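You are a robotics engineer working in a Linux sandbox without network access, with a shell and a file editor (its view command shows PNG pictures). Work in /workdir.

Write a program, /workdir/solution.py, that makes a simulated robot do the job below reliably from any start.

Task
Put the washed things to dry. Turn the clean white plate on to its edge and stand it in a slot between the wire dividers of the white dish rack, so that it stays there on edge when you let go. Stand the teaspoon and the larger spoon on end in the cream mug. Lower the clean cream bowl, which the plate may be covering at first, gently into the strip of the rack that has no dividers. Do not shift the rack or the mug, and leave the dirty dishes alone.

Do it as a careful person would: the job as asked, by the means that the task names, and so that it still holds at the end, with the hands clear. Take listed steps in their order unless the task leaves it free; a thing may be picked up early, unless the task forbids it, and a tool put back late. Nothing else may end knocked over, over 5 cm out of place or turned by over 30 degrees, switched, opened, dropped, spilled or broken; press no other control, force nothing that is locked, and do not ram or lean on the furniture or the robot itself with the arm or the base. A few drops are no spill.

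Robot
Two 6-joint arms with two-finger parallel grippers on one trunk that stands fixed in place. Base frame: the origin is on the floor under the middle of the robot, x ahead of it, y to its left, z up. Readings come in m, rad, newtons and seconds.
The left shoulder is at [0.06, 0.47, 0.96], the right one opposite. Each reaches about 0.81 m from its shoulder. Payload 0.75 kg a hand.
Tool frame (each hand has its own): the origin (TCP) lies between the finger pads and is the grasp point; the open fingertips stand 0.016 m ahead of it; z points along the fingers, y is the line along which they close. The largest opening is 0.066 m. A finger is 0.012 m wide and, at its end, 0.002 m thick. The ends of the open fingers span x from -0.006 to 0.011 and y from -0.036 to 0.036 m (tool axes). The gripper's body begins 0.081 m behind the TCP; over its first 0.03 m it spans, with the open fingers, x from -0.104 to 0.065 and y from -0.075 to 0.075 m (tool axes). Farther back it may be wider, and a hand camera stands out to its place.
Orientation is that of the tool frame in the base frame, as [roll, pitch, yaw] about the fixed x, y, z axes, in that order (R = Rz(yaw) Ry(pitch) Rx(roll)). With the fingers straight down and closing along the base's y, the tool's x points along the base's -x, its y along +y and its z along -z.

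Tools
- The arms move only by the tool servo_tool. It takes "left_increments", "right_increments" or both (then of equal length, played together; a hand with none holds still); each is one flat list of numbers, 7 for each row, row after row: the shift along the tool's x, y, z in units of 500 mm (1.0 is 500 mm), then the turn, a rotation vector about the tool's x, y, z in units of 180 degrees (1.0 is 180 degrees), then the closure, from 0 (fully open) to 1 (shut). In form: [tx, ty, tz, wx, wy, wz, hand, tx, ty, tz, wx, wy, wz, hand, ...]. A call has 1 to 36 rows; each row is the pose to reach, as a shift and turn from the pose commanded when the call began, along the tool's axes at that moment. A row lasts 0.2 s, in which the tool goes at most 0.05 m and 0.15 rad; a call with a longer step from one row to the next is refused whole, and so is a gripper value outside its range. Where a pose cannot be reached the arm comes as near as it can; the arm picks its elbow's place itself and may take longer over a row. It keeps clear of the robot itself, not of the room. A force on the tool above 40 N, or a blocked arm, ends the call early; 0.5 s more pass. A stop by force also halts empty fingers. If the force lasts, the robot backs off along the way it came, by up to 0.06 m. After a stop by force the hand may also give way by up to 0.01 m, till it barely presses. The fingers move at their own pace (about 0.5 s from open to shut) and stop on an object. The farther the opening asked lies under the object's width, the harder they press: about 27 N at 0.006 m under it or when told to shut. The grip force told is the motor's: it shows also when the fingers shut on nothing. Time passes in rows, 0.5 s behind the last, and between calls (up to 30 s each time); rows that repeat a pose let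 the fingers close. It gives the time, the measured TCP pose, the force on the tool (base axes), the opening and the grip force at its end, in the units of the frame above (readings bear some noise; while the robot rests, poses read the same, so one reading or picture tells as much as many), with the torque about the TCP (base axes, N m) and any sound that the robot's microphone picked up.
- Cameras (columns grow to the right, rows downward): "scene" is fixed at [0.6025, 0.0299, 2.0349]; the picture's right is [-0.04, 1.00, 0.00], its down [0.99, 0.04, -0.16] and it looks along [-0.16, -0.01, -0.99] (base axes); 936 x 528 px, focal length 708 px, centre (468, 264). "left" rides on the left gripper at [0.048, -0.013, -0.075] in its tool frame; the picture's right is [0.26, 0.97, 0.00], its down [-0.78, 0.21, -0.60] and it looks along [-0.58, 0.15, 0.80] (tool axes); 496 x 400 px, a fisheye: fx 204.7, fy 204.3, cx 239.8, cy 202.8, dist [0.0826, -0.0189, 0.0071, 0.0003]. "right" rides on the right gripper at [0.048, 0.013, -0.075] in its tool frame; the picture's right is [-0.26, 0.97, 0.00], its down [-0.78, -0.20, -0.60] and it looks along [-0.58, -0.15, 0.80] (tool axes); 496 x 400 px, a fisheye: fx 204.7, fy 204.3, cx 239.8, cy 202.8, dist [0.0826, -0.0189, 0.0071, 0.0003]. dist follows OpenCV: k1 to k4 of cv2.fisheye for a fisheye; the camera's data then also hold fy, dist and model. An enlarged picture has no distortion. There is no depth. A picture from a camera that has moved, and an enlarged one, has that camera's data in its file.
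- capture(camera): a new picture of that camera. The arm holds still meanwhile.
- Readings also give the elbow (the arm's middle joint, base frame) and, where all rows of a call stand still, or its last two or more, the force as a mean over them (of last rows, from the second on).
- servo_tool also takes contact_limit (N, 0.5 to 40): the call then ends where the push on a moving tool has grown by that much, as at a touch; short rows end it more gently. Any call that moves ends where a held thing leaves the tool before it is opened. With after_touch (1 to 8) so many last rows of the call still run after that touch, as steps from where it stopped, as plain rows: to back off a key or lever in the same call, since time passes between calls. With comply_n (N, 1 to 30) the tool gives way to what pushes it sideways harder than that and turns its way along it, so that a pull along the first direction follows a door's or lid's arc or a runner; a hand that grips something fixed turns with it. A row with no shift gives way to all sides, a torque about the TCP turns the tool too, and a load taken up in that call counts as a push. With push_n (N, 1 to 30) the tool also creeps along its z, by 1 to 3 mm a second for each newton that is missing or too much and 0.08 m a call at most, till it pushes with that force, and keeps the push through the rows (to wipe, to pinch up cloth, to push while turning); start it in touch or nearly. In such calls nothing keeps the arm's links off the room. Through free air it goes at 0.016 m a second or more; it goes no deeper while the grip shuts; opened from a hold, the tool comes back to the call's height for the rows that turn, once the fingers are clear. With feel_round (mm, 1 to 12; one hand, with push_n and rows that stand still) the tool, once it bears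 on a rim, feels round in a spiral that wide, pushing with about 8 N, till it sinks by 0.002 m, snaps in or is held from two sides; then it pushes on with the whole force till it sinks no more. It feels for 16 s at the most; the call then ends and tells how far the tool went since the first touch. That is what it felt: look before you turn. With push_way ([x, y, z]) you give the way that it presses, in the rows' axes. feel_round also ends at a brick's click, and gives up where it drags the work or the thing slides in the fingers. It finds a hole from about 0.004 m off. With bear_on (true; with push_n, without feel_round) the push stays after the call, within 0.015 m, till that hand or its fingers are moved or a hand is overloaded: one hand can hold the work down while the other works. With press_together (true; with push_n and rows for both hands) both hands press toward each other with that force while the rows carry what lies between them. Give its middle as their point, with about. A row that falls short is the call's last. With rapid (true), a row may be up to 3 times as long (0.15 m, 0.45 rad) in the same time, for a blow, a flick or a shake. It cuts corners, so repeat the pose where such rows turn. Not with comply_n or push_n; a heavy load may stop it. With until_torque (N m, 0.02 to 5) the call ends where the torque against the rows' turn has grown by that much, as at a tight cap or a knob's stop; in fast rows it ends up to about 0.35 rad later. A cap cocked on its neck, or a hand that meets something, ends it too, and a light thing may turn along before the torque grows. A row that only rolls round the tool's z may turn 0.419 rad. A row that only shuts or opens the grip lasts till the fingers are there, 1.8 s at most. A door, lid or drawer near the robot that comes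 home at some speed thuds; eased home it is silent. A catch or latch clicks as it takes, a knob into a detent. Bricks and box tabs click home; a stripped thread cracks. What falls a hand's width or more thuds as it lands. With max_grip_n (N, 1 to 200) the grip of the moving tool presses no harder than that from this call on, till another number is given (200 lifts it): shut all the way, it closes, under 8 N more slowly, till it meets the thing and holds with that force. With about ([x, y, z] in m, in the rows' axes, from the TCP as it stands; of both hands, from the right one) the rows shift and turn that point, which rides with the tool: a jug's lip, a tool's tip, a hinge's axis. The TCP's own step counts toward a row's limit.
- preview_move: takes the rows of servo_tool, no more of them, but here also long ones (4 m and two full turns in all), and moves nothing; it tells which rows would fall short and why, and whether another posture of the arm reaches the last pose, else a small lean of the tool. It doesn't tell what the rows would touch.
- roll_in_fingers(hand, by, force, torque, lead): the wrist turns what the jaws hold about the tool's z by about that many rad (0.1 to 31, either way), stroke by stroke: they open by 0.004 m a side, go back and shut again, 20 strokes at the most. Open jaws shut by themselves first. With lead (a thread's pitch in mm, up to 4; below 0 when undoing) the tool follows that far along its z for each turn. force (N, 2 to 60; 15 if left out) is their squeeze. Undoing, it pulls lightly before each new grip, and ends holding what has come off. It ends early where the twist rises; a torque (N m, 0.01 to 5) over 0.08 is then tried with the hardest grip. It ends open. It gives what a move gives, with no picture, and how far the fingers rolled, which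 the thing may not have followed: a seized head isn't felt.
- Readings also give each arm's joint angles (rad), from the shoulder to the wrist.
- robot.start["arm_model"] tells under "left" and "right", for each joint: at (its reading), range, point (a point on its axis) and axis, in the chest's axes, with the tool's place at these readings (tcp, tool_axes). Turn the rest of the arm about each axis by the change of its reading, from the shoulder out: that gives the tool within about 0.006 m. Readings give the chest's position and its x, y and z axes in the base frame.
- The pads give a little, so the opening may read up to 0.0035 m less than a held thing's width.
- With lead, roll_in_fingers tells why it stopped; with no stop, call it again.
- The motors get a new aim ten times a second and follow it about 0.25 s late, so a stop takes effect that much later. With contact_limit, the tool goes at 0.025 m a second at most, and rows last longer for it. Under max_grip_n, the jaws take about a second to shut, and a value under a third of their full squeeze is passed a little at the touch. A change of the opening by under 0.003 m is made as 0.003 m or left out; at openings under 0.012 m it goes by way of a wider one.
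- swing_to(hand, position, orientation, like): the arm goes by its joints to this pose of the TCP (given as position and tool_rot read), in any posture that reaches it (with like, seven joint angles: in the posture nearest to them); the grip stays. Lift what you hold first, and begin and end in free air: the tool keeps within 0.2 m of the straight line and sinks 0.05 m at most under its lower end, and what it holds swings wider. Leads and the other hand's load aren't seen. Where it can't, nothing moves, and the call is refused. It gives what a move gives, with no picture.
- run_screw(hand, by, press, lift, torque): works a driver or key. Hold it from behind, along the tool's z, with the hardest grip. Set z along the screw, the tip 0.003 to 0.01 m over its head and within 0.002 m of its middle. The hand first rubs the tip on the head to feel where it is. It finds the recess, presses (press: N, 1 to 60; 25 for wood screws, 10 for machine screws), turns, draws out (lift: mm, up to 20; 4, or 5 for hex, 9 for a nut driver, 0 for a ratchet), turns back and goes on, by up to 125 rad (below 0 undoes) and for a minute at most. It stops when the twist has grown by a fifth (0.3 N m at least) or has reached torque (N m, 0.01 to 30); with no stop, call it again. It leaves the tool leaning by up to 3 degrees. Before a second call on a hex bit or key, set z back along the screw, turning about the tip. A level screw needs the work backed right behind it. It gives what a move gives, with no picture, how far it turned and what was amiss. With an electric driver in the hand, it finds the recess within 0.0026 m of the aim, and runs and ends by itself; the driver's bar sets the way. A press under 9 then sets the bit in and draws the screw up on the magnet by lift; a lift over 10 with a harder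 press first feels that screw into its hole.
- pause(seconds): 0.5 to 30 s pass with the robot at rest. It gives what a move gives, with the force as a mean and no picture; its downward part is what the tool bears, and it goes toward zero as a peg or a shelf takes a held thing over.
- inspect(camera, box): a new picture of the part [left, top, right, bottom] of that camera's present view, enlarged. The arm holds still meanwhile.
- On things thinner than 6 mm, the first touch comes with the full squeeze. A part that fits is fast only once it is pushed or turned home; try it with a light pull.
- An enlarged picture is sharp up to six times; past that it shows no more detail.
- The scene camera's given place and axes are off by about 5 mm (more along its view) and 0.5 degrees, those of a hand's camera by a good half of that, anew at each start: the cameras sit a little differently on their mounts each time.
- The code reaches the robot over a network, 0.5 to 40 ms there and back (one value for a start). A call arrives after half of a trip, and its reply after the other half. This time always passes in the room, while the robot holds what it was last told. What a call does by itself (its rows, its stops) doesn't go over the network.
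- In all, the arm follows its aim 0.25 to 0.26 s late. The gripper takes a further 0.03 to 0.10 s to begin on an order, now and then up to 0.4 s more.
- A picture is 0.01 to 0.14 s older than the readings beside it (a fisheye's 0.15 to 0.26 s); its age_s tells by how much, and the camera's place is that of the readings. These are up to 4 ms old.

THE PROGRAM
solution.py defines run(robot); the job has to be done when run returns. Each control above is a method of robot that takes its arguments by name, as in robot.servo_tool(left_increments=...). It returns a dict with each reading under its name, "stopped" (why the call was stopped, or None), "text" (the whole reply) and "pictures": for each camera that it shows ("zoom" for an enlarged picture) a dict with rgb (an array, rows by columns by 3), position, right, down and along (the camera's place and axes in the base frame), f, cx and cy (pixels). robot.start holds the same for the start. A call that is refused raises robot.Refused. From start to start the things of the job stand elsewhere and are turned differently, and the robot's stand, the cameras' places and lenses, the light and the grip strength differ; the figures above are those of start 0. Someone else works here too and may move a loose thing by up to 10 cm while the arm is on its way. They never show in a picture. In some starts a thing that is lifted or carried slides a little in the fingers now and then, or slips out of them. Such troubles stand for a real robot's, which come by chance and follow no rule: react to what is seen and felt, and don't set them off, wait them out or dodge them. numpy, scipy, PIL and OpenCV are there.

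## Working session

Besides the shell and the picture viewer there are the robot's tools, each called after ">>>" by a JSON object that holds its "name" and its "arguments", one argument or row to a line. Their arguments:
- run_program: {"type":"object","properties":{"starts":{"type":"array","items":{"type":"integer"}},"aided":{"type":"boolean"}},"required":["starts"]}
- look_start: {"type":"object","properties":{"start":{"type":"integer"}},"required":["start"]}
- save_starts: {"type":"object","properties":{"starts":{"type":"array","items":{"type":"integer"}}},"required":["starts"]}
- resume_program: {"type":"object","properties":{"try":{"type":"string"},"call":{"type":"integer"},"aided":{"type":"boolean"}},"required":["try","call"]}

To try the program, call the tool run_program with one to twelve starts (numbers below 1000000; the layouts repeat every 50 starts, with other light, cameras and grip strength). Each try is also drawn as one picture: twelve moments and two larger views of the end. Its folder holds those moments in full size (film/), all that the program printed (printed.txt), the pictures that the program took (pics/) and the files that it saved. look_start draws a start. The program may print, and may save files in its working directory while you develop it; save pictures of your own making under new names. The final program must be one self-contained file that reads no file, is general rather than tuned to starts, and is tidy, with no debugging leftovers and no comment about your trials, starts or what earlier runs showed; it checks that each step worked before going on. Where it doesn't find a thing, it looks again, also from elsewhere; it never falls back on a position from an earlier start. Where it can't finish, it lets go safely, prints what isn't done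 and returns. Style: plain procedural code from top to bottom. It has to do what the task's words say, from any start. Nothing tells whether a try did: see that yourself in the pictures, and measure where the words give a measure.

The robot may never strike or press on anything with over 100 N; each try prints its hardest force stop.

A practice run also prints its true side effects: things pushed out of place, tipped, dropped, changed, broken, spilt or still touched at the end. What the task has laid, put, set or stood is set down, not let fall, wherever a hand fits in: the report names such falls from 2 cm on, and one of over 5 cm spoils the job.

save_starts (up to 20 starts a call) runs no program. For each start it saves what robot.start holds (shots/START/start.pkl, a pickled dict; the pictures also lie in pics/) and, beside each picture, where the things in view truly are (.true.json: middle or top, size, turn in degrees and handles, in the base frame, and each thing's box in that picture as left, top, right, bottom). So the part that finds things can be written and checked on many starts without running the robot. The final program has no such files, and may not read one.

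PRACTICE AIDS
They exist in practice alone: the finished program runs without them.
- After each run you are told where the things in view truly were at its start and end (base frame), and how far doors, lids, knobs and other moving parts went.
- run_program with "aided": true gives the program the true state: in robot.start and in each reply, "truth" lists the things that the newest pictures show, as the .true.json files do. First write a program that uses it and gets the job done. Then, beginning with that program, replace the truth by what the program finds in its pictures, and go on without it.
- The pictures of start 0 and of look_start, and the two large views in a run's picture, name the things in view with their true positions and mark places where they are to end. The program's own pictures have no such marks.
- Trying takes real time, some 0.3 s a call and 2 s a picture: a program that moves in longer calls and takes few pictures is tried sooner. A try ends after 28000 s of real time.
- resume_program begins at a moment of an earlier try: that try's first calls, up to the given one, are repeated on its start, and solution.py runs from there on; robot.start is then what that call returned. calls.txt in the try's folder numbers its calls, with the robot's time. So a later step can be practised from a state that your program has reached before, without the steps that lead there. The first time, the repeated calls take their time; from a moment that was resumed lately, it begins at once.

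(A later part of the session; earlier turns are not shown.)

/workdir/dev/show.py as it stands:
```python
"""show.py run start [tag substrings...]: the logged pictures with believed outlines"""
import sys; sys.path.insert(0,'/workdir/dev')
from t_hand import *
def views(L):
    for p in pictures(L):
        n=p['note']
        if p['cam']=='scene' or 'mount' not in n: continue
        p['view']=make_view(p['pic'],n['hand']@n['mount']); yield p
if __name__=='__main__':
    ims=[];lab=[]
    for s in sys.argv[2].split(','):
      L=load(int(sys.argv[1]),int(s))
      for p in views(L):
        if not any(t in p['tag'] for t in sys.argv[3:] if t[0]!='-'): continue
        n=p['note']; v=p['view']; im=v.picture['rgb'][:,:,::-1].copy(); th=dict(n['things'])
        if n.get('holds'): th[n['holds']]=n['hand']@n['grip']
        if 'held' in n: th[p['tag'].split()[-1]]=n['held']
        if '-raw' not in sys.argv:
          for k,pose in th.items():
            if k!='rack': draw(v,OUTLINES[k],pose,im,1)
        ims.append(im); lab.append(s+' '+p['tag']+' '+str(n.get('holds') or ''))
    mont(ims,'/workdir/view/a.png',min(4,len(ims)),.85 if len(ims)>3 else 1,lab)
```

```bash
cd /workdir; for s in 1 9 62 73 85 130; do echo "== $s"; grep -v -e '^  File' -e '^    ' -e Traceback -e '^orient' runs/016_start$s/out.txt | cut -c1-170 | tr '\n' ';' | sed 's/  */ /g'; echo; done; python3 dev/slips.py 16 6
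```

```text
== 1
grip plate [ 0.02 0.31 -0.17 0. -0.13 3.78 4. 0. 0.78] 0.012;sight plate 0.7 [-11.7 8.3 -9.9] [-1.1 1.4 -0.1];at grip [ 1.6 -0.4 -1. ];width 0.0039;in hand 0.33 [ 3. -0. 3.] [-4. 3. 1.];at rest [ -7.5 -2.7 -10.4]; true-belief rest [-2. 3. 4.] tilt 90; true-belief left [-4. 5. 14.] tilt 90;grip teaspoon [-0.04 -0.41 -0.25 -0.21 -0.68 0.42 0.71 0.47 -0.99] 0.013;sight teaspoon 0.38 [-5.7 5.4 -2.8] [-1.3 -1.4 -0.2];at grip [-0. 2.4 1.1];width 0.0;<run_path>.Trouble: the teaspoon is not in the hand;cpu 11 calls 86;
== 9
grip plate [ 0.07 0.31 -0.1 0. -0.73 8.14 0.97 0. -0.94] 0.006;sight plate 0.72 [-2.7 4.3 -1.2] [0.1 0.4 0.2];at grip [0.1 2.1 1.1];width 0.0035;in hand 0.33 [-3. 1. -4.] [-1. 4. -3.];at rest [ -1.6 2.2 -11.3]; true-belief rest [ 0. -2. 2.] tilt 90; true-belief left [ 4. -5. 15.] tilt 90;grip teaspoon [-0.04 -0.12 -0.29 0.16 -0.03 0.45 0.37 0.1 0.36] 0.029;sight teaspoon 0.48 [ 4.2 -4.9 -1.7] [ 0.3 -0.3 0. ];at grip [ -1.9 1.6 -15.3];width 0.0;<run_path>.Trouble: the teaspoon is not in the hand;cpu 12 calls 87;
== 62
grip plate [ 0.04 0.31 -0.17 0. -0.99 7.83 0.91 0. -0.83] 0.017;sight plate 0.73 [ 7.3 -0.5 8. ] [-0.1 -1.3 -1. ];at grip [-0.4 0.6 -1.3];width 0.0036;in hand 0.37 [-6. 1. -4.] [ 0. 16. -2.];at rest [ -1.8 -0.4 -10. ]; true-belief rest [ 3. -4. 5.] tilt 90; true-belief left [ 13. -12. 13.] tilt 80;grip teaspoon [-0.04 -0.01 -0.03 0. -0.44 0.34 1.75 0.4 0.99] 0.001;sight teaspoon 0.48 [ 3.4 -8.7 0. ] [-0.3 -0.1 -0.6];at grip [-0.5 0.6 -2.3];width 0.008;sight mug 0.63 [-2.5 2.7 -2.4] [-0.3 1.1 0.4];in hand 0.4 [ 6. 1. -8.] [-4. 9. -2.];at rest [ 2.6 -1. -5.2]; true-belief rest [ 4. -2. -11.] tilt 73; true-belief left [ 2. 7. -10.] tilt 67;grip spoon [-0.03 0.03 -0.06 -0. -0.76 0.38 0.28 -0.87 0.99] 0.002;sight spoon 0.5 [10.8 -2.6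 0.1] [ 0.2 -0. -0.7];at grip [-2.2 -1.7 -0.8];<run_path>.Trouble: the right arm stopped in row 4 (right hand): the held thing left the tool; the commanded pose is now the measured one;cpu 16 calls 127;
== 73
grip plate [ 0.04 0.31 -0. 0. -0.09 8.21 1.25 0. -0.45] 0.002;sight plate 0.72 [-9.8 7.5 -6.1] [-0.4 1.4 -0.3];at grip [0.2 1.5 1.2];width 0.0034;in hand 0.37 [-3. -2. -8.] [ 3. -2. 2.];at rest [ 4.8 -5.1 -32.6]; true-belief rest [-8. 15. -1.] tilt 80; true-belief left [-19. 25. 6.] tilt 86;grip teaspoon [-0.04 -0. 0.03 0. -0.23 0.37 1.67 0.28 1. ] 0.001;sight teaspoon 0.6 [11.1 -8.7 -2.6] [ 1.2 1.3 -1.2];at grip [-0.4 -2.2 -0.6];width 0.0083;sight mug 0.65 [-7.8 5.3 -0.3] [-0.5 0.6 -0. ];in hand 0.42 [-1. 0. 2.] [ 6. -2. -1.];at rest [-1.2 -2.2 -1.7]; true-belief rest [-1. -6. -8.] tilt 73; true-belief left [ 2. 5. -9.] tilt 66;grip spoon [-0.03 0.02 -0.01 0. -0.83 0.38 0.34 -0.86 -0.5 ] 0.002;sight spoon 0.47 [ 7.9 -3.4 0.6] [ 0.1 -0.3 -0.3];at grip [-2.3 -2.4 -1.3];width 0.009;sight mug 0.43 [-8.7 3.8 -0.5] [0.7 0.4 2. ];in hand 0.56 [ 4. -2. 7.] [-5. -5. -1.];at rest [-1. 0. 4.4]; true-belief rest [-1. -7. -1.] tilt 79; true-belief left [ 5. -1. -18.] tilt 55;grip bowl [-0.1 0.23 -0.01 0. 0.84 -0.08 -1.42 0. -1. ] 0.001;sight bowl 0.66 [-0.7 -0.1 3.3] [-1.4 -1.1 -2.6];at grip [-0.6 -0.2 -1.3];width 0.0092;in hand 0.46 [-2. -1. 10.] [-1. -3. -1.];at rest [ 1.8 5.2 -5.5]; true-belief rest [4. 6. 3.] tilt 20; true-belief left [1. 2. 9.] tilt 22;cpu 22 calls 196;
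== 85
grip plate [ 0.09 0.31 -0.17 0. 0.78 1.9 -2.25 0. 0.98] 0.023;sight plate 0.83 [-5.6 12.8 -9.8] [-0.2 1.4 1. ];at grip [ 0.9 0.1 -3.8];width 0.0044;in hand 0.32 [ 9. -3. -5.] [ 1. -34. 2.];<run_path>.Trouble: the left arm stopped in row 8 (left hand): the force on the tool passed its limit at 40 N (the readings are from after the stop); the commanded pose i;cpu 9 calls 55;
== 130
grip plate [ 0.12 0.31 -0.04 0. -0.1 8.06 0.98 0. -0.91] 0.01;sight plate 0.72 [-3.8 2.1 -1.1] [-0.9 0.2 -0.3];at grip [1. 0.6 0.1];width 0.0036;in hand 0.35 [ 1. 1. -3.] [-1. 2. -2.];at rest [ -1.5 1.8 -13.2]; true-belief rest [-2. -2. 1.] tilt 90; true-belief left [-12. -11. 12.] tilt 81;grip teaspoon [-0.04 -0.27 -0.09 0.6 -0.57 0.31 1.72 0.72 0.23] 0.029;sight teaspoon 0.29 [ 3.6 -4.8 -0.3] [ 0.4 -1.1 1.1];at grip [-1.3 0.6 -5. ];width 0.0;<run_path>.Trouble: the teaspoon is not in the hand;cpu 13 calls 86;Traceback (most recent call last):
  File "/workdir/dev/slips.py", line 22, in <module>
    pos[n]=c,T[t]['yaw'],r['time']
                         ~^^^^^^^^
KeyError: 'time'
```

```bash
cd /workdir && wc -l src/* dev/*.py && cat src/1_base.py
```

```text
   72 src/0_shapes.py
  182 src/1_base.py
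  139 src/2_plan.py
   97 src/2b_moves.py
  113 src/3_see.py
   74 src/4_find.py
   90 src/5_job.py
   49 dev/aided.py
    8 dev/build.py
   21 dev/cal.py
   22 dev/errexp.py
   67 dev/exp.py
   33 dev/gather.py
   38 dev/geo.py
   22 dev/hook.py
   77 dev/kin.py
    3 dev/lg.py
   24 dev/logs.py
   20 dev/mkset.py
   14 dev/mont.py
   64 dev/rackfit.py
   70 dev/reg.py
   22 dev/show.py
    5 dev/showlog.py
   22 dev/slips.py
   11 dev/t_err.py
   14 dev/t_err2.py
   35 dev/t_find.py
   27 dev/t_hand.py
   11 dev/t_mount.py
   39 dev/t_plan.py
    9 dev/t_rack.py
   16 dev/t_spoon.py
   13 dev/t_spoon2.py
   20 dev/t_spoon3.py
   59 dev/t_spoon4.py
   31 dev/tips.py
   10 dev/truth.py
 1643 total
"""Puts the washed things to dry: plate on edge in the rack, spoons in the mug, bowl in the rack.

Things are found by fitting outlines to pictures. The rack's wires tell where a camera truly is,
which corrects the arm's readings. Grips, resting places and routes are searched for against a
model of the hand and of the things. Poses are 4 x 4 matrices, lengths metres, angles radians.
"""
from types import SimpleNamespace

import cv2
import numpy as np
from scipy.spatial.transform import Rotation

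X, Y, Z = 0, 1, 2
DEG = np.pi / 180
COUNTER = 0.9
RANDOM = np.random.default_rng(0)


class Trouble(Exception):
    """A step did not work."""


# ---------------------------------------------------------------------------------- geometry

def shift(x=0.0, y=0.0, z=0.0):
    offset = np.stack(np.broadcast_arrays(x, y, z), -1)
    pose = np.tile(np.eye(4), offset.shape[:-1] + (1, 1))
    pose[..., :3, 3] = offset
    return pose


def turn(axis, angle):
    i, j = (axis + 1) % 3, (axis + 2) % 3
    pose = np.tile(np.eye(4), np.shape(angle) + (1, 1))
    pose[..., i, i] = pose[..., j, j] = np.cos(angle)
    pose[..., j, i], pose[..., i, j] = np.sin(angle), -np.sin(angle)
    return pose


def nudge(pose, step):
    """The pose shifted by step[:3] and turned about its own origin by step[3:], in base axes."""
    spin = Rotation.from_rotvec(step[..., 3:]).as_matrix() @ pose[..., :3, :3]
    moved = shift(*(pose[..., :3, 3] + step[..., :3]).T)
    moved[..., :3, :3] = spin
    return moved


def difference(pose, other):
    """The step that nudges the other pose on to this one."""
    spin = Rotation.from_matrix(pose[:3, :3] @ other[:3, :3].T).as_rotvec()
    return np.r_[pose[:3, 3] - other[:3, 3], spin]


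def carry(pose, points):
    return points @ pose[..., :3, :3].swapaxes(-1, -2) + pose[..., None, :3, 3]


def length(vectors):
    return np.linalg.norm(vectors, axis=-1)


def excess(value):
    return np.maximum(value, 0)


def search(cost, low, high, tries=600, rounds=40, size=40):
    """Differential evolution: the cheapest parameters between low and high, and their cost."""
    pool = RANDOM.uniform(low, high, (tries, len(low)))
    pool[0] = (np.array(low) + high) / 2
    value = np.concatenate([cost(part.T) for part in np.array_split(pool, 1 + tries // 300)])
    keep = np.argsort(value)[:size]
    pool, value = pool[keep], value[keep]
    for _ in range(rounds):
        leaders = pool[RANDOM.choice(np.argsort(value)[:size // 5], size)]
        one, two = pool[RANDOM.integers(size, size=(2, size))]
        trial = pool + RANDOM.uniform(0.3, 0.9, (size, 1)) * (leaders - pool + one - two)
        trial = np.clip(trial, low, high)
        tried = cost(trial.T)
        better = tried < value
        pool[better], value[better] = trial[better], tried[better]
    return pool[value.argmin()], value.min()


# ---------------------------------------------------------------------------------- the arms

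UPPER_ARM, ELBOW_OFFSET = np.hypot(0.06, 0.3), np.arctan2(0.06, 0.3)
FOREARM, HAND, WIDEST = 0.3, 0.1997, 0.066
LOWEST = np.array([-2.9, -1.6, 0.55, -2.9, 0.3, -2.9])
HIGHEST = np.array([2.9, 1.15, 3.0, 2.9, 2.08, 2.9])
# An arm's error is an offset for each joint and a shift of the shoulder.
NO_ERROR = np.zeros(9)
LIKELY_ERROR = np.r_[[0.5 * DEG] * 3, [2.2 * DEG] * 3, 0.01, 0.01, 0.004]
SIGHTING_NOISE = np.r_[[0.0025] * 3, [0.4 * DEG] * 3]

# Balls (x, y, z, radius) that fill a finger, from its inner face, and the rest of the hand.
FINGER = np.array([(0, .0015, .0135, .0025), (.007, .0015, .0135, .0025), (.004, .004, .001, .007),
                   (.0045, .007, -.012, .01), (.004, .011, -.028, .014), (.004, .013, -.045, .018),
                   (.003, .014, -.065, .022)])
PALM = np.array([(x, y, -.093, .022) for x in (-.017, .014) for y in (-.056, -.028, 0, .028, .056)]
                + [(x, y, -.083, .01) for x in (-.026, 0, .023) for y in (-.068, .068)]
                + [(-.087, 0, -.117, .036), (-.05, 0, -.12, .03), (.052, -.013, -.08, .018),
                   (.052, .013, -.08, .018), (.045, 0, -.11, .025)]
                + [(0, 0, z, .04) for z in (-.13, -.165, -.2, -.235)])


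def forward(arm, joints, error=NO_ERROR):
    """The forearm's frame at the elbow and the tool's pose for joint readings (..., 6)."""
    base, lift, bend, twist, pitch, roll = np.moveaxis(joints + error[:6], -1, 0)
    upper_arm = shift(*arm.shoulder + error[6:]) @ turn(Z, base) @ turn(Y, lift)
    elbow = upper_arm @ shift(0.06, 0, 0.3) @ turn(Y, bend)
    wrist = elbow @ shift(z=FOREARM) @ turn(Z, twist) @ turn(Y, pitch) @ turn(Z, roll)
    return elbow, wrist @ shift(z=HAND)


def solve(arm, tool, error=NO_ERROR):
    """The joint readings for a tool pose. Out of reach, the elbow overshoots its limit."""
    wrist = tool[..., :3, 3] - HAND * tool[..., :3, 2]
    x, y, z = np.moveaxis(wrist - arm.shoulder - error[6:], -1, 0)
    span = (x * x + y * y + z * z - UPPER_ARM ** 2 - FOREARM ** 2) / (2 * UPPER_ARM * FOREARM)
    fold = np.arccos(np.clip(span, -1, 1))
    base, bend = np.arctan2(y, x), fold + ELBOW_OFFSET
    lift = np.arctan2(np.hypot(x, y), z) - ELBOW_OFFSET
    lift = lift - np.arctan2(FOREARM * np.sin(fold), UPPER_ARM + FOREARM * np.cos(fold))
    rest = turn(Y, -lift - bend) @ turn(Z, -base) @ tool
    twist = np.arctan2(rest[..., 1, 2], rest[..., 0, 2])
    pitch = np.arccos(np.clip(rest[..., 2, 2], -1, 1))
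    roll = np.arctan2(rest[..., 2, 1], -rest[..., 2, 0])
    return np.stack([base, lift, bend - excess(span - 1), twist, pitch, roll], -1) - error[:6]


def hand_balls(opening):
    finger = FINGER + [0, opening / 2, 0, 0]
    return np.vstack([finger, finger * [1, -1, 1, 1], PALM])


def take_reading(arm, reply):
    arm.read = shift(*reply[arm.side + "_position"])
    arm.read[:3, :3] = Rotation.from_euler("xyz", reply[arm.side + "_tool_rot"]).as_matrix()
    arm.width = reply[arm.side + "_gripper_width"]


def true_pose(arm):
    return forward(arm, solve(arm, arm.read), arm.error)[1]


def learn_error(arm, hand):
    """Updates the arm's error, as a Kalman filter does, from a sighting of the hand's true pose."""
    joints, believed = solve(arm, arm.read), true_pose(arm)
    slope = np.array([difference(forward(arm, joints, arm.error + probe)[1], believed) / 1e-4
                      for probe in 1e-4 * np.eye(9)]).T
    gain = arm.doubt @ slope.T @ np.linalg.inv(slope @ arm.doubt @ slope.T + np.diag(SIGHTING_NOISE ** 2))
    arm.error = arm.error + gain @ difference(hand, believed)
    arm.doubt = arm.doubt - gain @ slope @ arm.doubt


def follow(arm, poses):
    """Commands these tool poses one after the other."""
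    for first in range(0, len(poses), 18):
        part = poses[first:first + 18]
        rows = np.linalg.inv(arm.aim) @ part
        rows = np.c_[rows[:, :3, 3] / 0.5, Rotation.from_matrix(rows[:, :3, :3]).as_rotvec() / np.pi,
                     np.full(len(part), 1 - arm.opening / WIDEST)]
        reply = arm.robot.servo_tool(**{arm.side + "_increments": rows.ravel().tolist()})
        take_reading(arm, reply)
        arm.aim = part[-1]
        miss = difference(arm.aim, arm.read)
        if reply["stopped"] or length(miss[:3]) > 0.06 or length(miss[3:]) > 0.25:
            arm.aim = arm.read
            raise Trouble(f"the {arm.side} arm {reply['stopped'] or 'fell short'}")


def slide(arm, goal, stride=0.02):
    """Moves straight to a true pose, allowing for how far the soft arm trails its command."""
    lag = np.clip(difference(arm.aim, arm.read), *np.outer([-1, 1], [0.03] * 3 + [0.1] * 3))
    step = difference(nudge(forward(arm, solve(arm, goal, arm.error))[1], lag), arm.aim)
    count = int(max(length(step[:3]) / stride, length(step[3:]) / 0.08)) + 1
    follow(arm, nudge(arm.aim, np.outer(np.r_[1:count + 1, count] / count, step)))


def set_grip(arm, opening):
    arm.opening = opening
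    follow(arm, np.array([arm.aim] * 3))
```

```bash
cd /workdir && cat src/0_shapes.py src/2_plan.py src/2b_moves.py
```

```text
# ---------------------------------------------------------------------------------- the things
# Frames: the rack's and the mug's lie on the counter under their middles, x toward the dividers or
# the handle. The plate's and the bowl's lie in the middle of the rim, z out of the hollow. A
# spoon's lies on the counter under its middle, x toward its bowl.

def strokes(corners, spacing):
    """A line through corners, cut into short strokes (count, 2, 3)."""
    corners = np.array(corners, float)
    run = np.r_[0, length(np.diff(corners, axis=0)).cumsum()]
    cuts = np.linspace(0, run[-1], int(run[-1] / spacing) + 2)
    points = np.stack([np.interp(cuts, run, column) for column in corners.T], -1)
    return np.stack([points[:-1], points[1:]], 1)


def ring(radius, z, count):
    angle = np.linspace(0, 2 * np.pi, count + 1)
    points = np.c_[radius * np.cos(angle), radius * np.sin(angle), np.full(count + 1, z)]
    return np.stack([points[:-1], points[1:]], 1)


def rack_wires():
    wires = []
    for a, b, z in ((.157, .207, .122), (.1553, .2052, .073), (.1518, .2017, .022)):
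        for side in (-1, 1):
            wires += [strokes([(side * a, -.18, z), (side * a, .18, z)], .03),
                      strokes([(-.13, side * b, z), (.13, side * b, z)], .02)]
    wires += [strokes([(a, -.19, .0184), (a, .19, .0184)], .05) for a in (-.088, -.003, .099)]
    for b in np.r_[-.175, -.145, DIVIDERS]:
        wires.append(strokes([(-.135, b, .0214), (.135, b, .0214)], .05))
        wires += [strokes([(side * .1506, b, .035), (side * .1566, b, .115)], .05) for side in (-1, 1)]
    for b in DIVIDERS:
        wires.append(strokes([(.015, b, .0905), (.081, b, .0905)], .025))
        wires += [strokes([(a, b, .03), (a, b, .07)], .05) for a in (-.003, .099)]
    return np.vstack(wires)


def spoon_outline(scale):
    """The edges of a spoon's handle and of its bowl."""
    along, height, half_width = SPOON_SHAPE.T * scale
    sides = [np.c_[along, side * half_width, height] for side in (1, -1)]
    neck = half_width[1:].argmin() + 1
    handle = np.vstack([sides[0][neck::-1], sides[1][:neck + 1]])
    bowl = np.vstack([sides[0][neck + 1:], sides[1][:neck:-1]])
    return [strokes(handle, 0.005 * scale), strokes(bowl, 0.004 * scale)]


DIVIDERS = -0.095 + 0.03 * np.arange(10)
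# Place along the large spoon, height over the counter and half width.
SPOON_SHAPE = np.array([(-94.5, 2, 2.5), (-90.5, 2, 5), (-80, 2.5, 5.4), (-55, 4, 5.4), (-30, 8, 4.4),
                        (0, 13, 3.1), (27, 16, 2.3), (35, 14, 3.5), (40, 14, 11), (50, 13, 17.3),
                        (60, 12.5, 19.3), (70, 12, 18.7), (80, 11.5, 15.8), (90, 11, 9.3),
                        (94.5, 11, 3.5)]) / 1000
SPOON_SCALE = {"teaspoon": 0.74, "spoon": 1.0}
OUTLINES = {"rack": [rack_wires()],
            "plate": [ring(0.0995, -0.001, 90)],
            "bowl": [ring(0.0748, -0.002, 72)],
            "mug": [np.vstack([ring(0.039, 0.094, 40), ring(0.035, 0.094, 40)])],
            "teaspoon": spoon_outline(SPOON_SCALE["teaspoon"]),
            "spoon": spoon_outline(SPOON_SCALE["spoon"])}


def filling(*rings):
    """Balls (x, y, z, radius) that stand for a dish, from rings (radius, z, count, thickness)."""
    return np.vstack([np.c_[ring(r, z, count)[:, 0], np.full(count, size)] for r, z, count, size in rings])


BALLS = {"plate": filling((.096, -.003, 24, .004), (.06, -.015, 8, .005)),
         "bowl": filling((.071, -.004, 20, .004), (.058, -.03, 12, .007), (.03, -.06, 6, .006)),
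         **{name: scale * np.insert(SPOON_SHAPE[[0, 3, 5, 7, 10, 13]], 1, 0, axis=1)
            for name, scale in SPOON_SCALE.items()}}


# ---------------------------------------------------------------------------------- planning

def solid(one, two):
    """Distance to the body that lies inside two surfaces which meet at right angles."""
    return np.hypot(excess(one), excess(two)) + np.minimum(np.maximum(one, two), 0)


def distance_to(name, x, y, z):
    """Distance from points, given in a thing's own frame, to that thing."""
    if name == "rack":
        outline = solid(abs(x) - 0.135, abs(y) - 0.185) - 0.02
        dividers = solid(solid(abs(x - 0.048) - 0.053, abs(y - 0.04) - 0.137), z - 0.093)
        return np.minimum(solid(abs(outline) - 0.005, z - 0.125), dividers)
    if name == "mug":
        handle = solid(solid(abs(x - 0.058) - 0.02, abs(y) - 0.007), z - 0.088)
        return np.minimum(solid(abs(np.hypot(x, y) - 0.037) - 0.002, z - 0.095), handle)
    if name == "plate":
        return solid(np.hypot(x, y) - 0.1, abs(z + 0.01) - 0.01)
    if name == "bowl":
        return solid(np.hypot(x, y) - 0.075 - 0.3 * np.minimum(z, 0), abs(z + 0.034) - 0.034)
    along, height, half_width = SPOON_SHAPE.T * SPOON_SCALE[name]
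    flat = solid(abs(x) - along[-1], abs(y) - np.interp(x, along, half_width))
    return solid(flat, abs(z - np.interp(x, along, height)) - 0.002)


def clearance(world, arm, points, skip):
    """Distance from points to the nearest thing, the other arm or the unexamined surroundings."""
    x, y, z = np.moveaxis(points, -1, 0)
    gap = solid(np.minimum(world.left_limit - y, world.far_limit - x), z - COUNTER - 0.28)
    gap = np.minimum(gap, solid(0.55 - x, COUNTER + 0.6 - z))
    if "counter" not in skip:
        gap = np.minimum(gap, z - COUNTER)
    for name, pose in world.things.items():
        if name not in skip and name != arm.holds:
            local = carry(np.linalg.inv(pose), points)
            gap = np.minimum(gap, distance_to(name, *np.moveaxis(local, -1, 0)))
    for other in world.arms:
        column = np.hypot(x - other.shoulder[X], y - other.shoulder[Y]) - 0.05
        gap = np.minimum(gap, solid(column, z - other.shoulder[Z] - 0.03))
        if other is not arm:
            elbow = forward(other, solve(other, other.read))[0]
            for centre, radius in ((other.read @ shift(z=-0.11), 0.14), (elbow @ shift(z=0.22), 0.1),
                                   (elbow @ shift(z=0.05), 0.1)):
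                gap = np.minimum(gap, length(points - centre[:3, 3]) - radius)
    return gap


def crowding(world, arm, tool, balls, margin, skip=()):
    """How far, at worst, balls that ride on the tool come inside the margin round things."""
    gap = clearance(world, arm, carry(tool, balls[:, :3]), skip) - balls[:, 3]
    return excess(margin - gap).max(-1)


def strain(world, arm, joints):
    """How far joint angles pass their limits or bring the forearm near things, in about metres."""
    forearm = np.array([(0, 0, z, 0.045) for z in (0.1, 0.17, 0.24)])
    beyond = (excess(LOWEST - joints) + excess(joints - HIGHEST)).sum(-1)
    return 0.15 * beyond + crowding(world, arm, forward(arm, joints, arm.error)[0], forearm, 0.02)


def posture_cost(world, arm, poses):
    """The cost of going straight through tool poses (steps, candidates, 4, 4)."""
    joints = solve(arm, np.array(poses), arm.error)
    jumps = excess(abs(np.diff(joints, axis=0)) - 0.7).sum((0, -1))
    effort = abs(joints[0] - solve(arm, arm.aim)).sum(-1)
    return strain(world, arm, joints).max(0) + 0.02 * jumps + 0.0002 * effort


def outer_balls(arm):
    """The balls of the hand as it is, and of what it holds."""
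    balls = hand_balls(max(arm.opening, arm.width))
    if not arm.holds:
        return balls
    load = BALLS[arm.holds]
    return np.vstack([balls, np.c_[carry(arm.grip, load[:, :3]), load[:, 3]]])


def travel(world, arm, goal):
    """Goes through free air to a true pose, by a route in joint space that keeps clear."""
    ends = np.array([solve(arm, arm.aim), solve(arm, goal, arm.error)])
    balls = outer_balls(arm)

    def route(bends, count):
        share = np.linspace(0, 1, count)[:, None]
        waves = np.sin(share * np.pi * [1, 2])
        return ends[0] + share * (ends[1] - ends[0]) + waves @ bends.T.reshape(-1, 2, 6)

    def hazards(bends, margin):
        joints = route(bends, 24)
        tool = forward(arm, joints, arm.error)[1]
        near = crowding(world, arm, tool, balls, margin)
        return near + strain(world, arm, joints) + load_strain(arm.holds, arm.grip, tool)

    def cost(bends):
        return (hazards(bends, 0.035) ** 2).mean(-1) ** 0.5 + 0.002 * length(bends.T)

    bends = np.zeros(12)
    for reach in (0.5, 1.2, None):
        standing = hazards(bends, 0.015)[0, [0, -1]].max()
        if hazards(bends, 0.015).max() <= standing + 0.003:
            break
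        if reach is None:
            raise Trouble(f"the {arm.side} arm found no clear route")
        limit = reach * np.r_[np.ones(6), np.full(6, 0.5)]
        bends = search(cost, -limit, limit, tries=300, rounds=50)[0]
    fine = route(bends, 400)[0]
    poses = forward(arm, fine)[1]
    pace = 0.7 if arm.holds else 1.0
    effort = np.maximum(length(np.diff(poses[:, :3, 3], axis=0)) / 0.04,
                        abs(np.diff(fine, axis=0)).sum(-1) / 0.14).cumsum() / pace
    marks = np.linspace(0, effort[-1], int(effort[-1]) + 2)[1:]
    follow(arm, poses[np.r_[np.searchsorted(effort, marks[:-1]) + 1, -1, -1]])


def load_strain(name, grip, tool):
    """A plate twists in the fingers unless it hangs in line with them; a bowl is kept upright."""
    if name == "plate":
        return 0.1 * excess(abs(tool[..., Z, X]) - np.sin(25 * DEG))
    if name == "bowl":
        return 0.2 * excess(np.cos(20 * DEG) - (tool @ grip)[..., Z, Z])
    return np.zeros(tool.shape[:-2])


def look_over(world, arm, target, distance=0.36, slant=(0.0, 0.0)):
    """Brings the hand's camera over a point, as near to the given slant as the arm can reach."""
    def pose(ahead, aside, back):
        facing = turn(X, aside) @ turn(Y, np.pi - ahead)
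        return shift(*target) @ facing @ shift(-arm.mount[X, 3], 0, -arm.mount[Z, 3] - back)

    def cost(choice):
        ahead, aside, back = choice
        tool = pose(*choice)
        wish = np.hypot(ahead - slant[0], aside - slant[1]) + 4 * abs(back - distance)
        near = crowding(world, arm, tool, outer_balls(arm), 0.05)
        return posture_cost(world, arm, [tool]) + near + 0.005 * wish

    travel(world, arm, pose(*search(cost, [-0.3, -0.9, 0.2], [1.1, 0.9, 0.5], 300, 20)[0]))


# The ranges from which a grip (place, tilt, lean, swivel) and a resting place (place, spin, roll)
# are chosen. The sign of one more number chooses between two ways round.
GRIP_RANGE = {"plate": [(-4, 4), (18 * DEG, 18 * DEG), (-10 * DEG, 10 * DEG), (0, 0)],
              "bowl": [(-4, 4), (13 * DEG, 17 * DEG), (-30 * DEG, 30 * DEG), (0, 0)],
              "teaspoon": [(-0.045, -0.012), (-35 * DEG, 35 * DEG), (-35 * DEG, 45 * DEG), (-0.6, 0.6)],
              "spoon": [(-0.055, -0.015), (-35 * DEG, 35 * DEG), (-25 * DEG, 45 * DEG), (-0.4, 0.4)]}
REST_RANGE = {"plate": [(-0.49, 8.49), (-4, 4), (0, 0)],
              "bowl": [(-0.12, 0.12), (-4, 4), (0, 0)],
              "teaspoon": [(10 * DEG, 32 * DEG), (-4, 4), (-50 * DEG, 50 * DEG)],
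              "spoon": [(10 * DEG, 22 * DEG), (-4, 4), (-50 * DEG, 50 * DEG)]}
OPENING = {"plate": 0.04, "bowl": 0.03, "teaspoon": 0.024, "spoon": 0.028}


def grip_on(name, choice):
    """The tool's pose in the frame of the thing that it holds."""
    place, tilt, lean, _, side = choice
    facing = turn(Z, np.where(side < 0, 0, np.pi))
    if name in SPOON_SCALE:
        dip = 0.016 * np.cos(lean) + 0.006 * abs(np.sin(lean)) + 0.004 * abs(np.sin(tilt))
        return shift(place) @ turn(X, tilt) @ shift(z=dip) @ turn(Y, np.pi - lean) @ facing
    if name == "plate":
        rim = shift(-0.094, 0, -0.005) @ turn(Y, np.pi / 2 + tilt)
    else:
        rim = shift(-0.0715, 0, -0.007) @ turn(Y, np.pi - tilt)
    return turn(Z, place) @ rim @ turn(X, lean) @ turn(Z, np.pi / 2) @ facing


def way_to_grip(world, name, choice):
    """Tool poses before the thing, nearly on it, on it and over it. Shutting may swivel a spoon."""
    place, _, _, swivel, _ = choice
    tool = world.things[name] @ shift(place) @ turn(Z, swivel) @ shift(-place) @ grip_on(name, choice)
    return np.array([tool @ shift(z=-0.07 if name == "plate" else -0.1), tool @ shift(z=-0.03), tool, shift(z=0.04) @ tool,
                     shift(z=0.08) @ tool])


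def way_to_rest(world, name, choice):
    """The thing's poses over its resting place, on the way in and at rest."""
    place, spin, roll, side = choice
    if name == "plate":
        slot = world.things["rack"] @ shift(0.04, DIVIDERS[0] + 0.015 + 0.03 * np.round(place), 0.108)
        slot = slot @ turn(X, np.where(side < 0, -np.pi / 2, np.pi / 2)) @ shift(z=0.008)
        return np.array([shift(z=up) @ slot @ turn(Z, spin) for up in (0.11, 0.05, 0)])
    if name == "bowl":
        midway = DIVIDERS[0] + 0.015 + 0.03 * np.round((place - DIVIDERS[0] - 0.015) / 0.03)
        return np.array([world.things["rack"] @ shift(-0.076, midway, 0.092 + up) @ turn(Z, spin)
                         for up in (0.12, 0.05, 0)])
    mug = shift(*world.things["mug"][:3, 3]) @ turn(Z, spin)
    tip, height, _ = SPOON_SHAPE[-1] * SPOON_SCALE[name]
    on_end = turn(Y, place + np.pi / 2) @ turn(X, roll + np.pi) @ shift(-tip, 0, -height)
    return np.array([mug @ shift(ahead * np.tan(place), 0, up) @ on_end
                     for ahead, up in ((-0.015, 0.125), (-0.02, 0.07), (-0.035, 0.014))])


def grip_cost(world, arm, name, choice):
    _, tilt, lean, swivel, _ = choice
    way = way_to_grip(world, name, choice)
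    balls = hand_balls(OPENING[name])
    tips = balls[:, Z] > -0.02
    near = np.maximum(crowding(world, arm, way, balls[tips], 0.012, (name, "counter")),
                      crowding(world, arm, way, balls[~tips], 0.022, (name,)))
    cost = near.max(0) + 0.2 * near.mean(0) + posture_cost(world, arm, way) + 0.004 * lean ** 2
    if name in SPOON_SCALE:
        held = way[2] @ np.linalg.inv(grip_on(name, choice))
        cost += 0.01 * (tilt ** 2 + abs(swivel)) + crowding(world, arm, held, BALLS[name], 0, (name, "counter"))
    return cost


def rest_cost(world, arm, name, grip, choice):
    """The grip is the thing's pose in the tool's frame."""
    way = way_to_rest(world, name, choice)
    tools = way @ np.linalg.inv(grip)
    tools = np.concatenate([tools, tools[-1:] @ shift(z=-0.07)])
    near = crowding(world, arm, tools, hand_balls(OPENING[name]), 0.02, (name,))
    load = crowding(world, arm, way, BALLS[name], 0.03, (name, "rack", "mug", "counter", *SPOON_SCALE))
    cost = near.max(0) + 0.2 * near.mean(0) + load.max(0) + load_strain(name, grip, tools).max(0)
    if name == "plate":  # The bowl will need a spot within reach, well away from the plate.
        spots = carry(world.things["rack"], shift(-0.076, np.arange(-0.11, 0.11, 0.03))[:, :3, 3])
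        aside = abs(carry(np.linalg.inv(way[-1]), spots)[..., Z])
        cost += 0.3 * (excess(length(spots - arm.shoulder) - 0.58) + excess(0.15 - aside)).min(-1)
    return cost + posture_cost(world, arm, tools)


def choose(cost, *ranges):
    """The best of a few searches."""
    low, high = np.vstack([[*part, (-1, 1)] for part in ranges]).T
    return min((search(cost, low, high, 1500, 50) for _ in range(3)), key=lambda found: found[1])


def plan_grip(world, arm, name):
    """A grip from which the thing can also be put in its place."""
    def cost(choice):
        grip = np.linalg.inv(grip_on(name, choice[:5]))
        return grip_cost(world, arm, name, choice[:5]) + rest_cost(world, arm, name, grip, choice[5:])

    return choose(cost, GRIP_RANGE[name], REST_RANGE[name])
```

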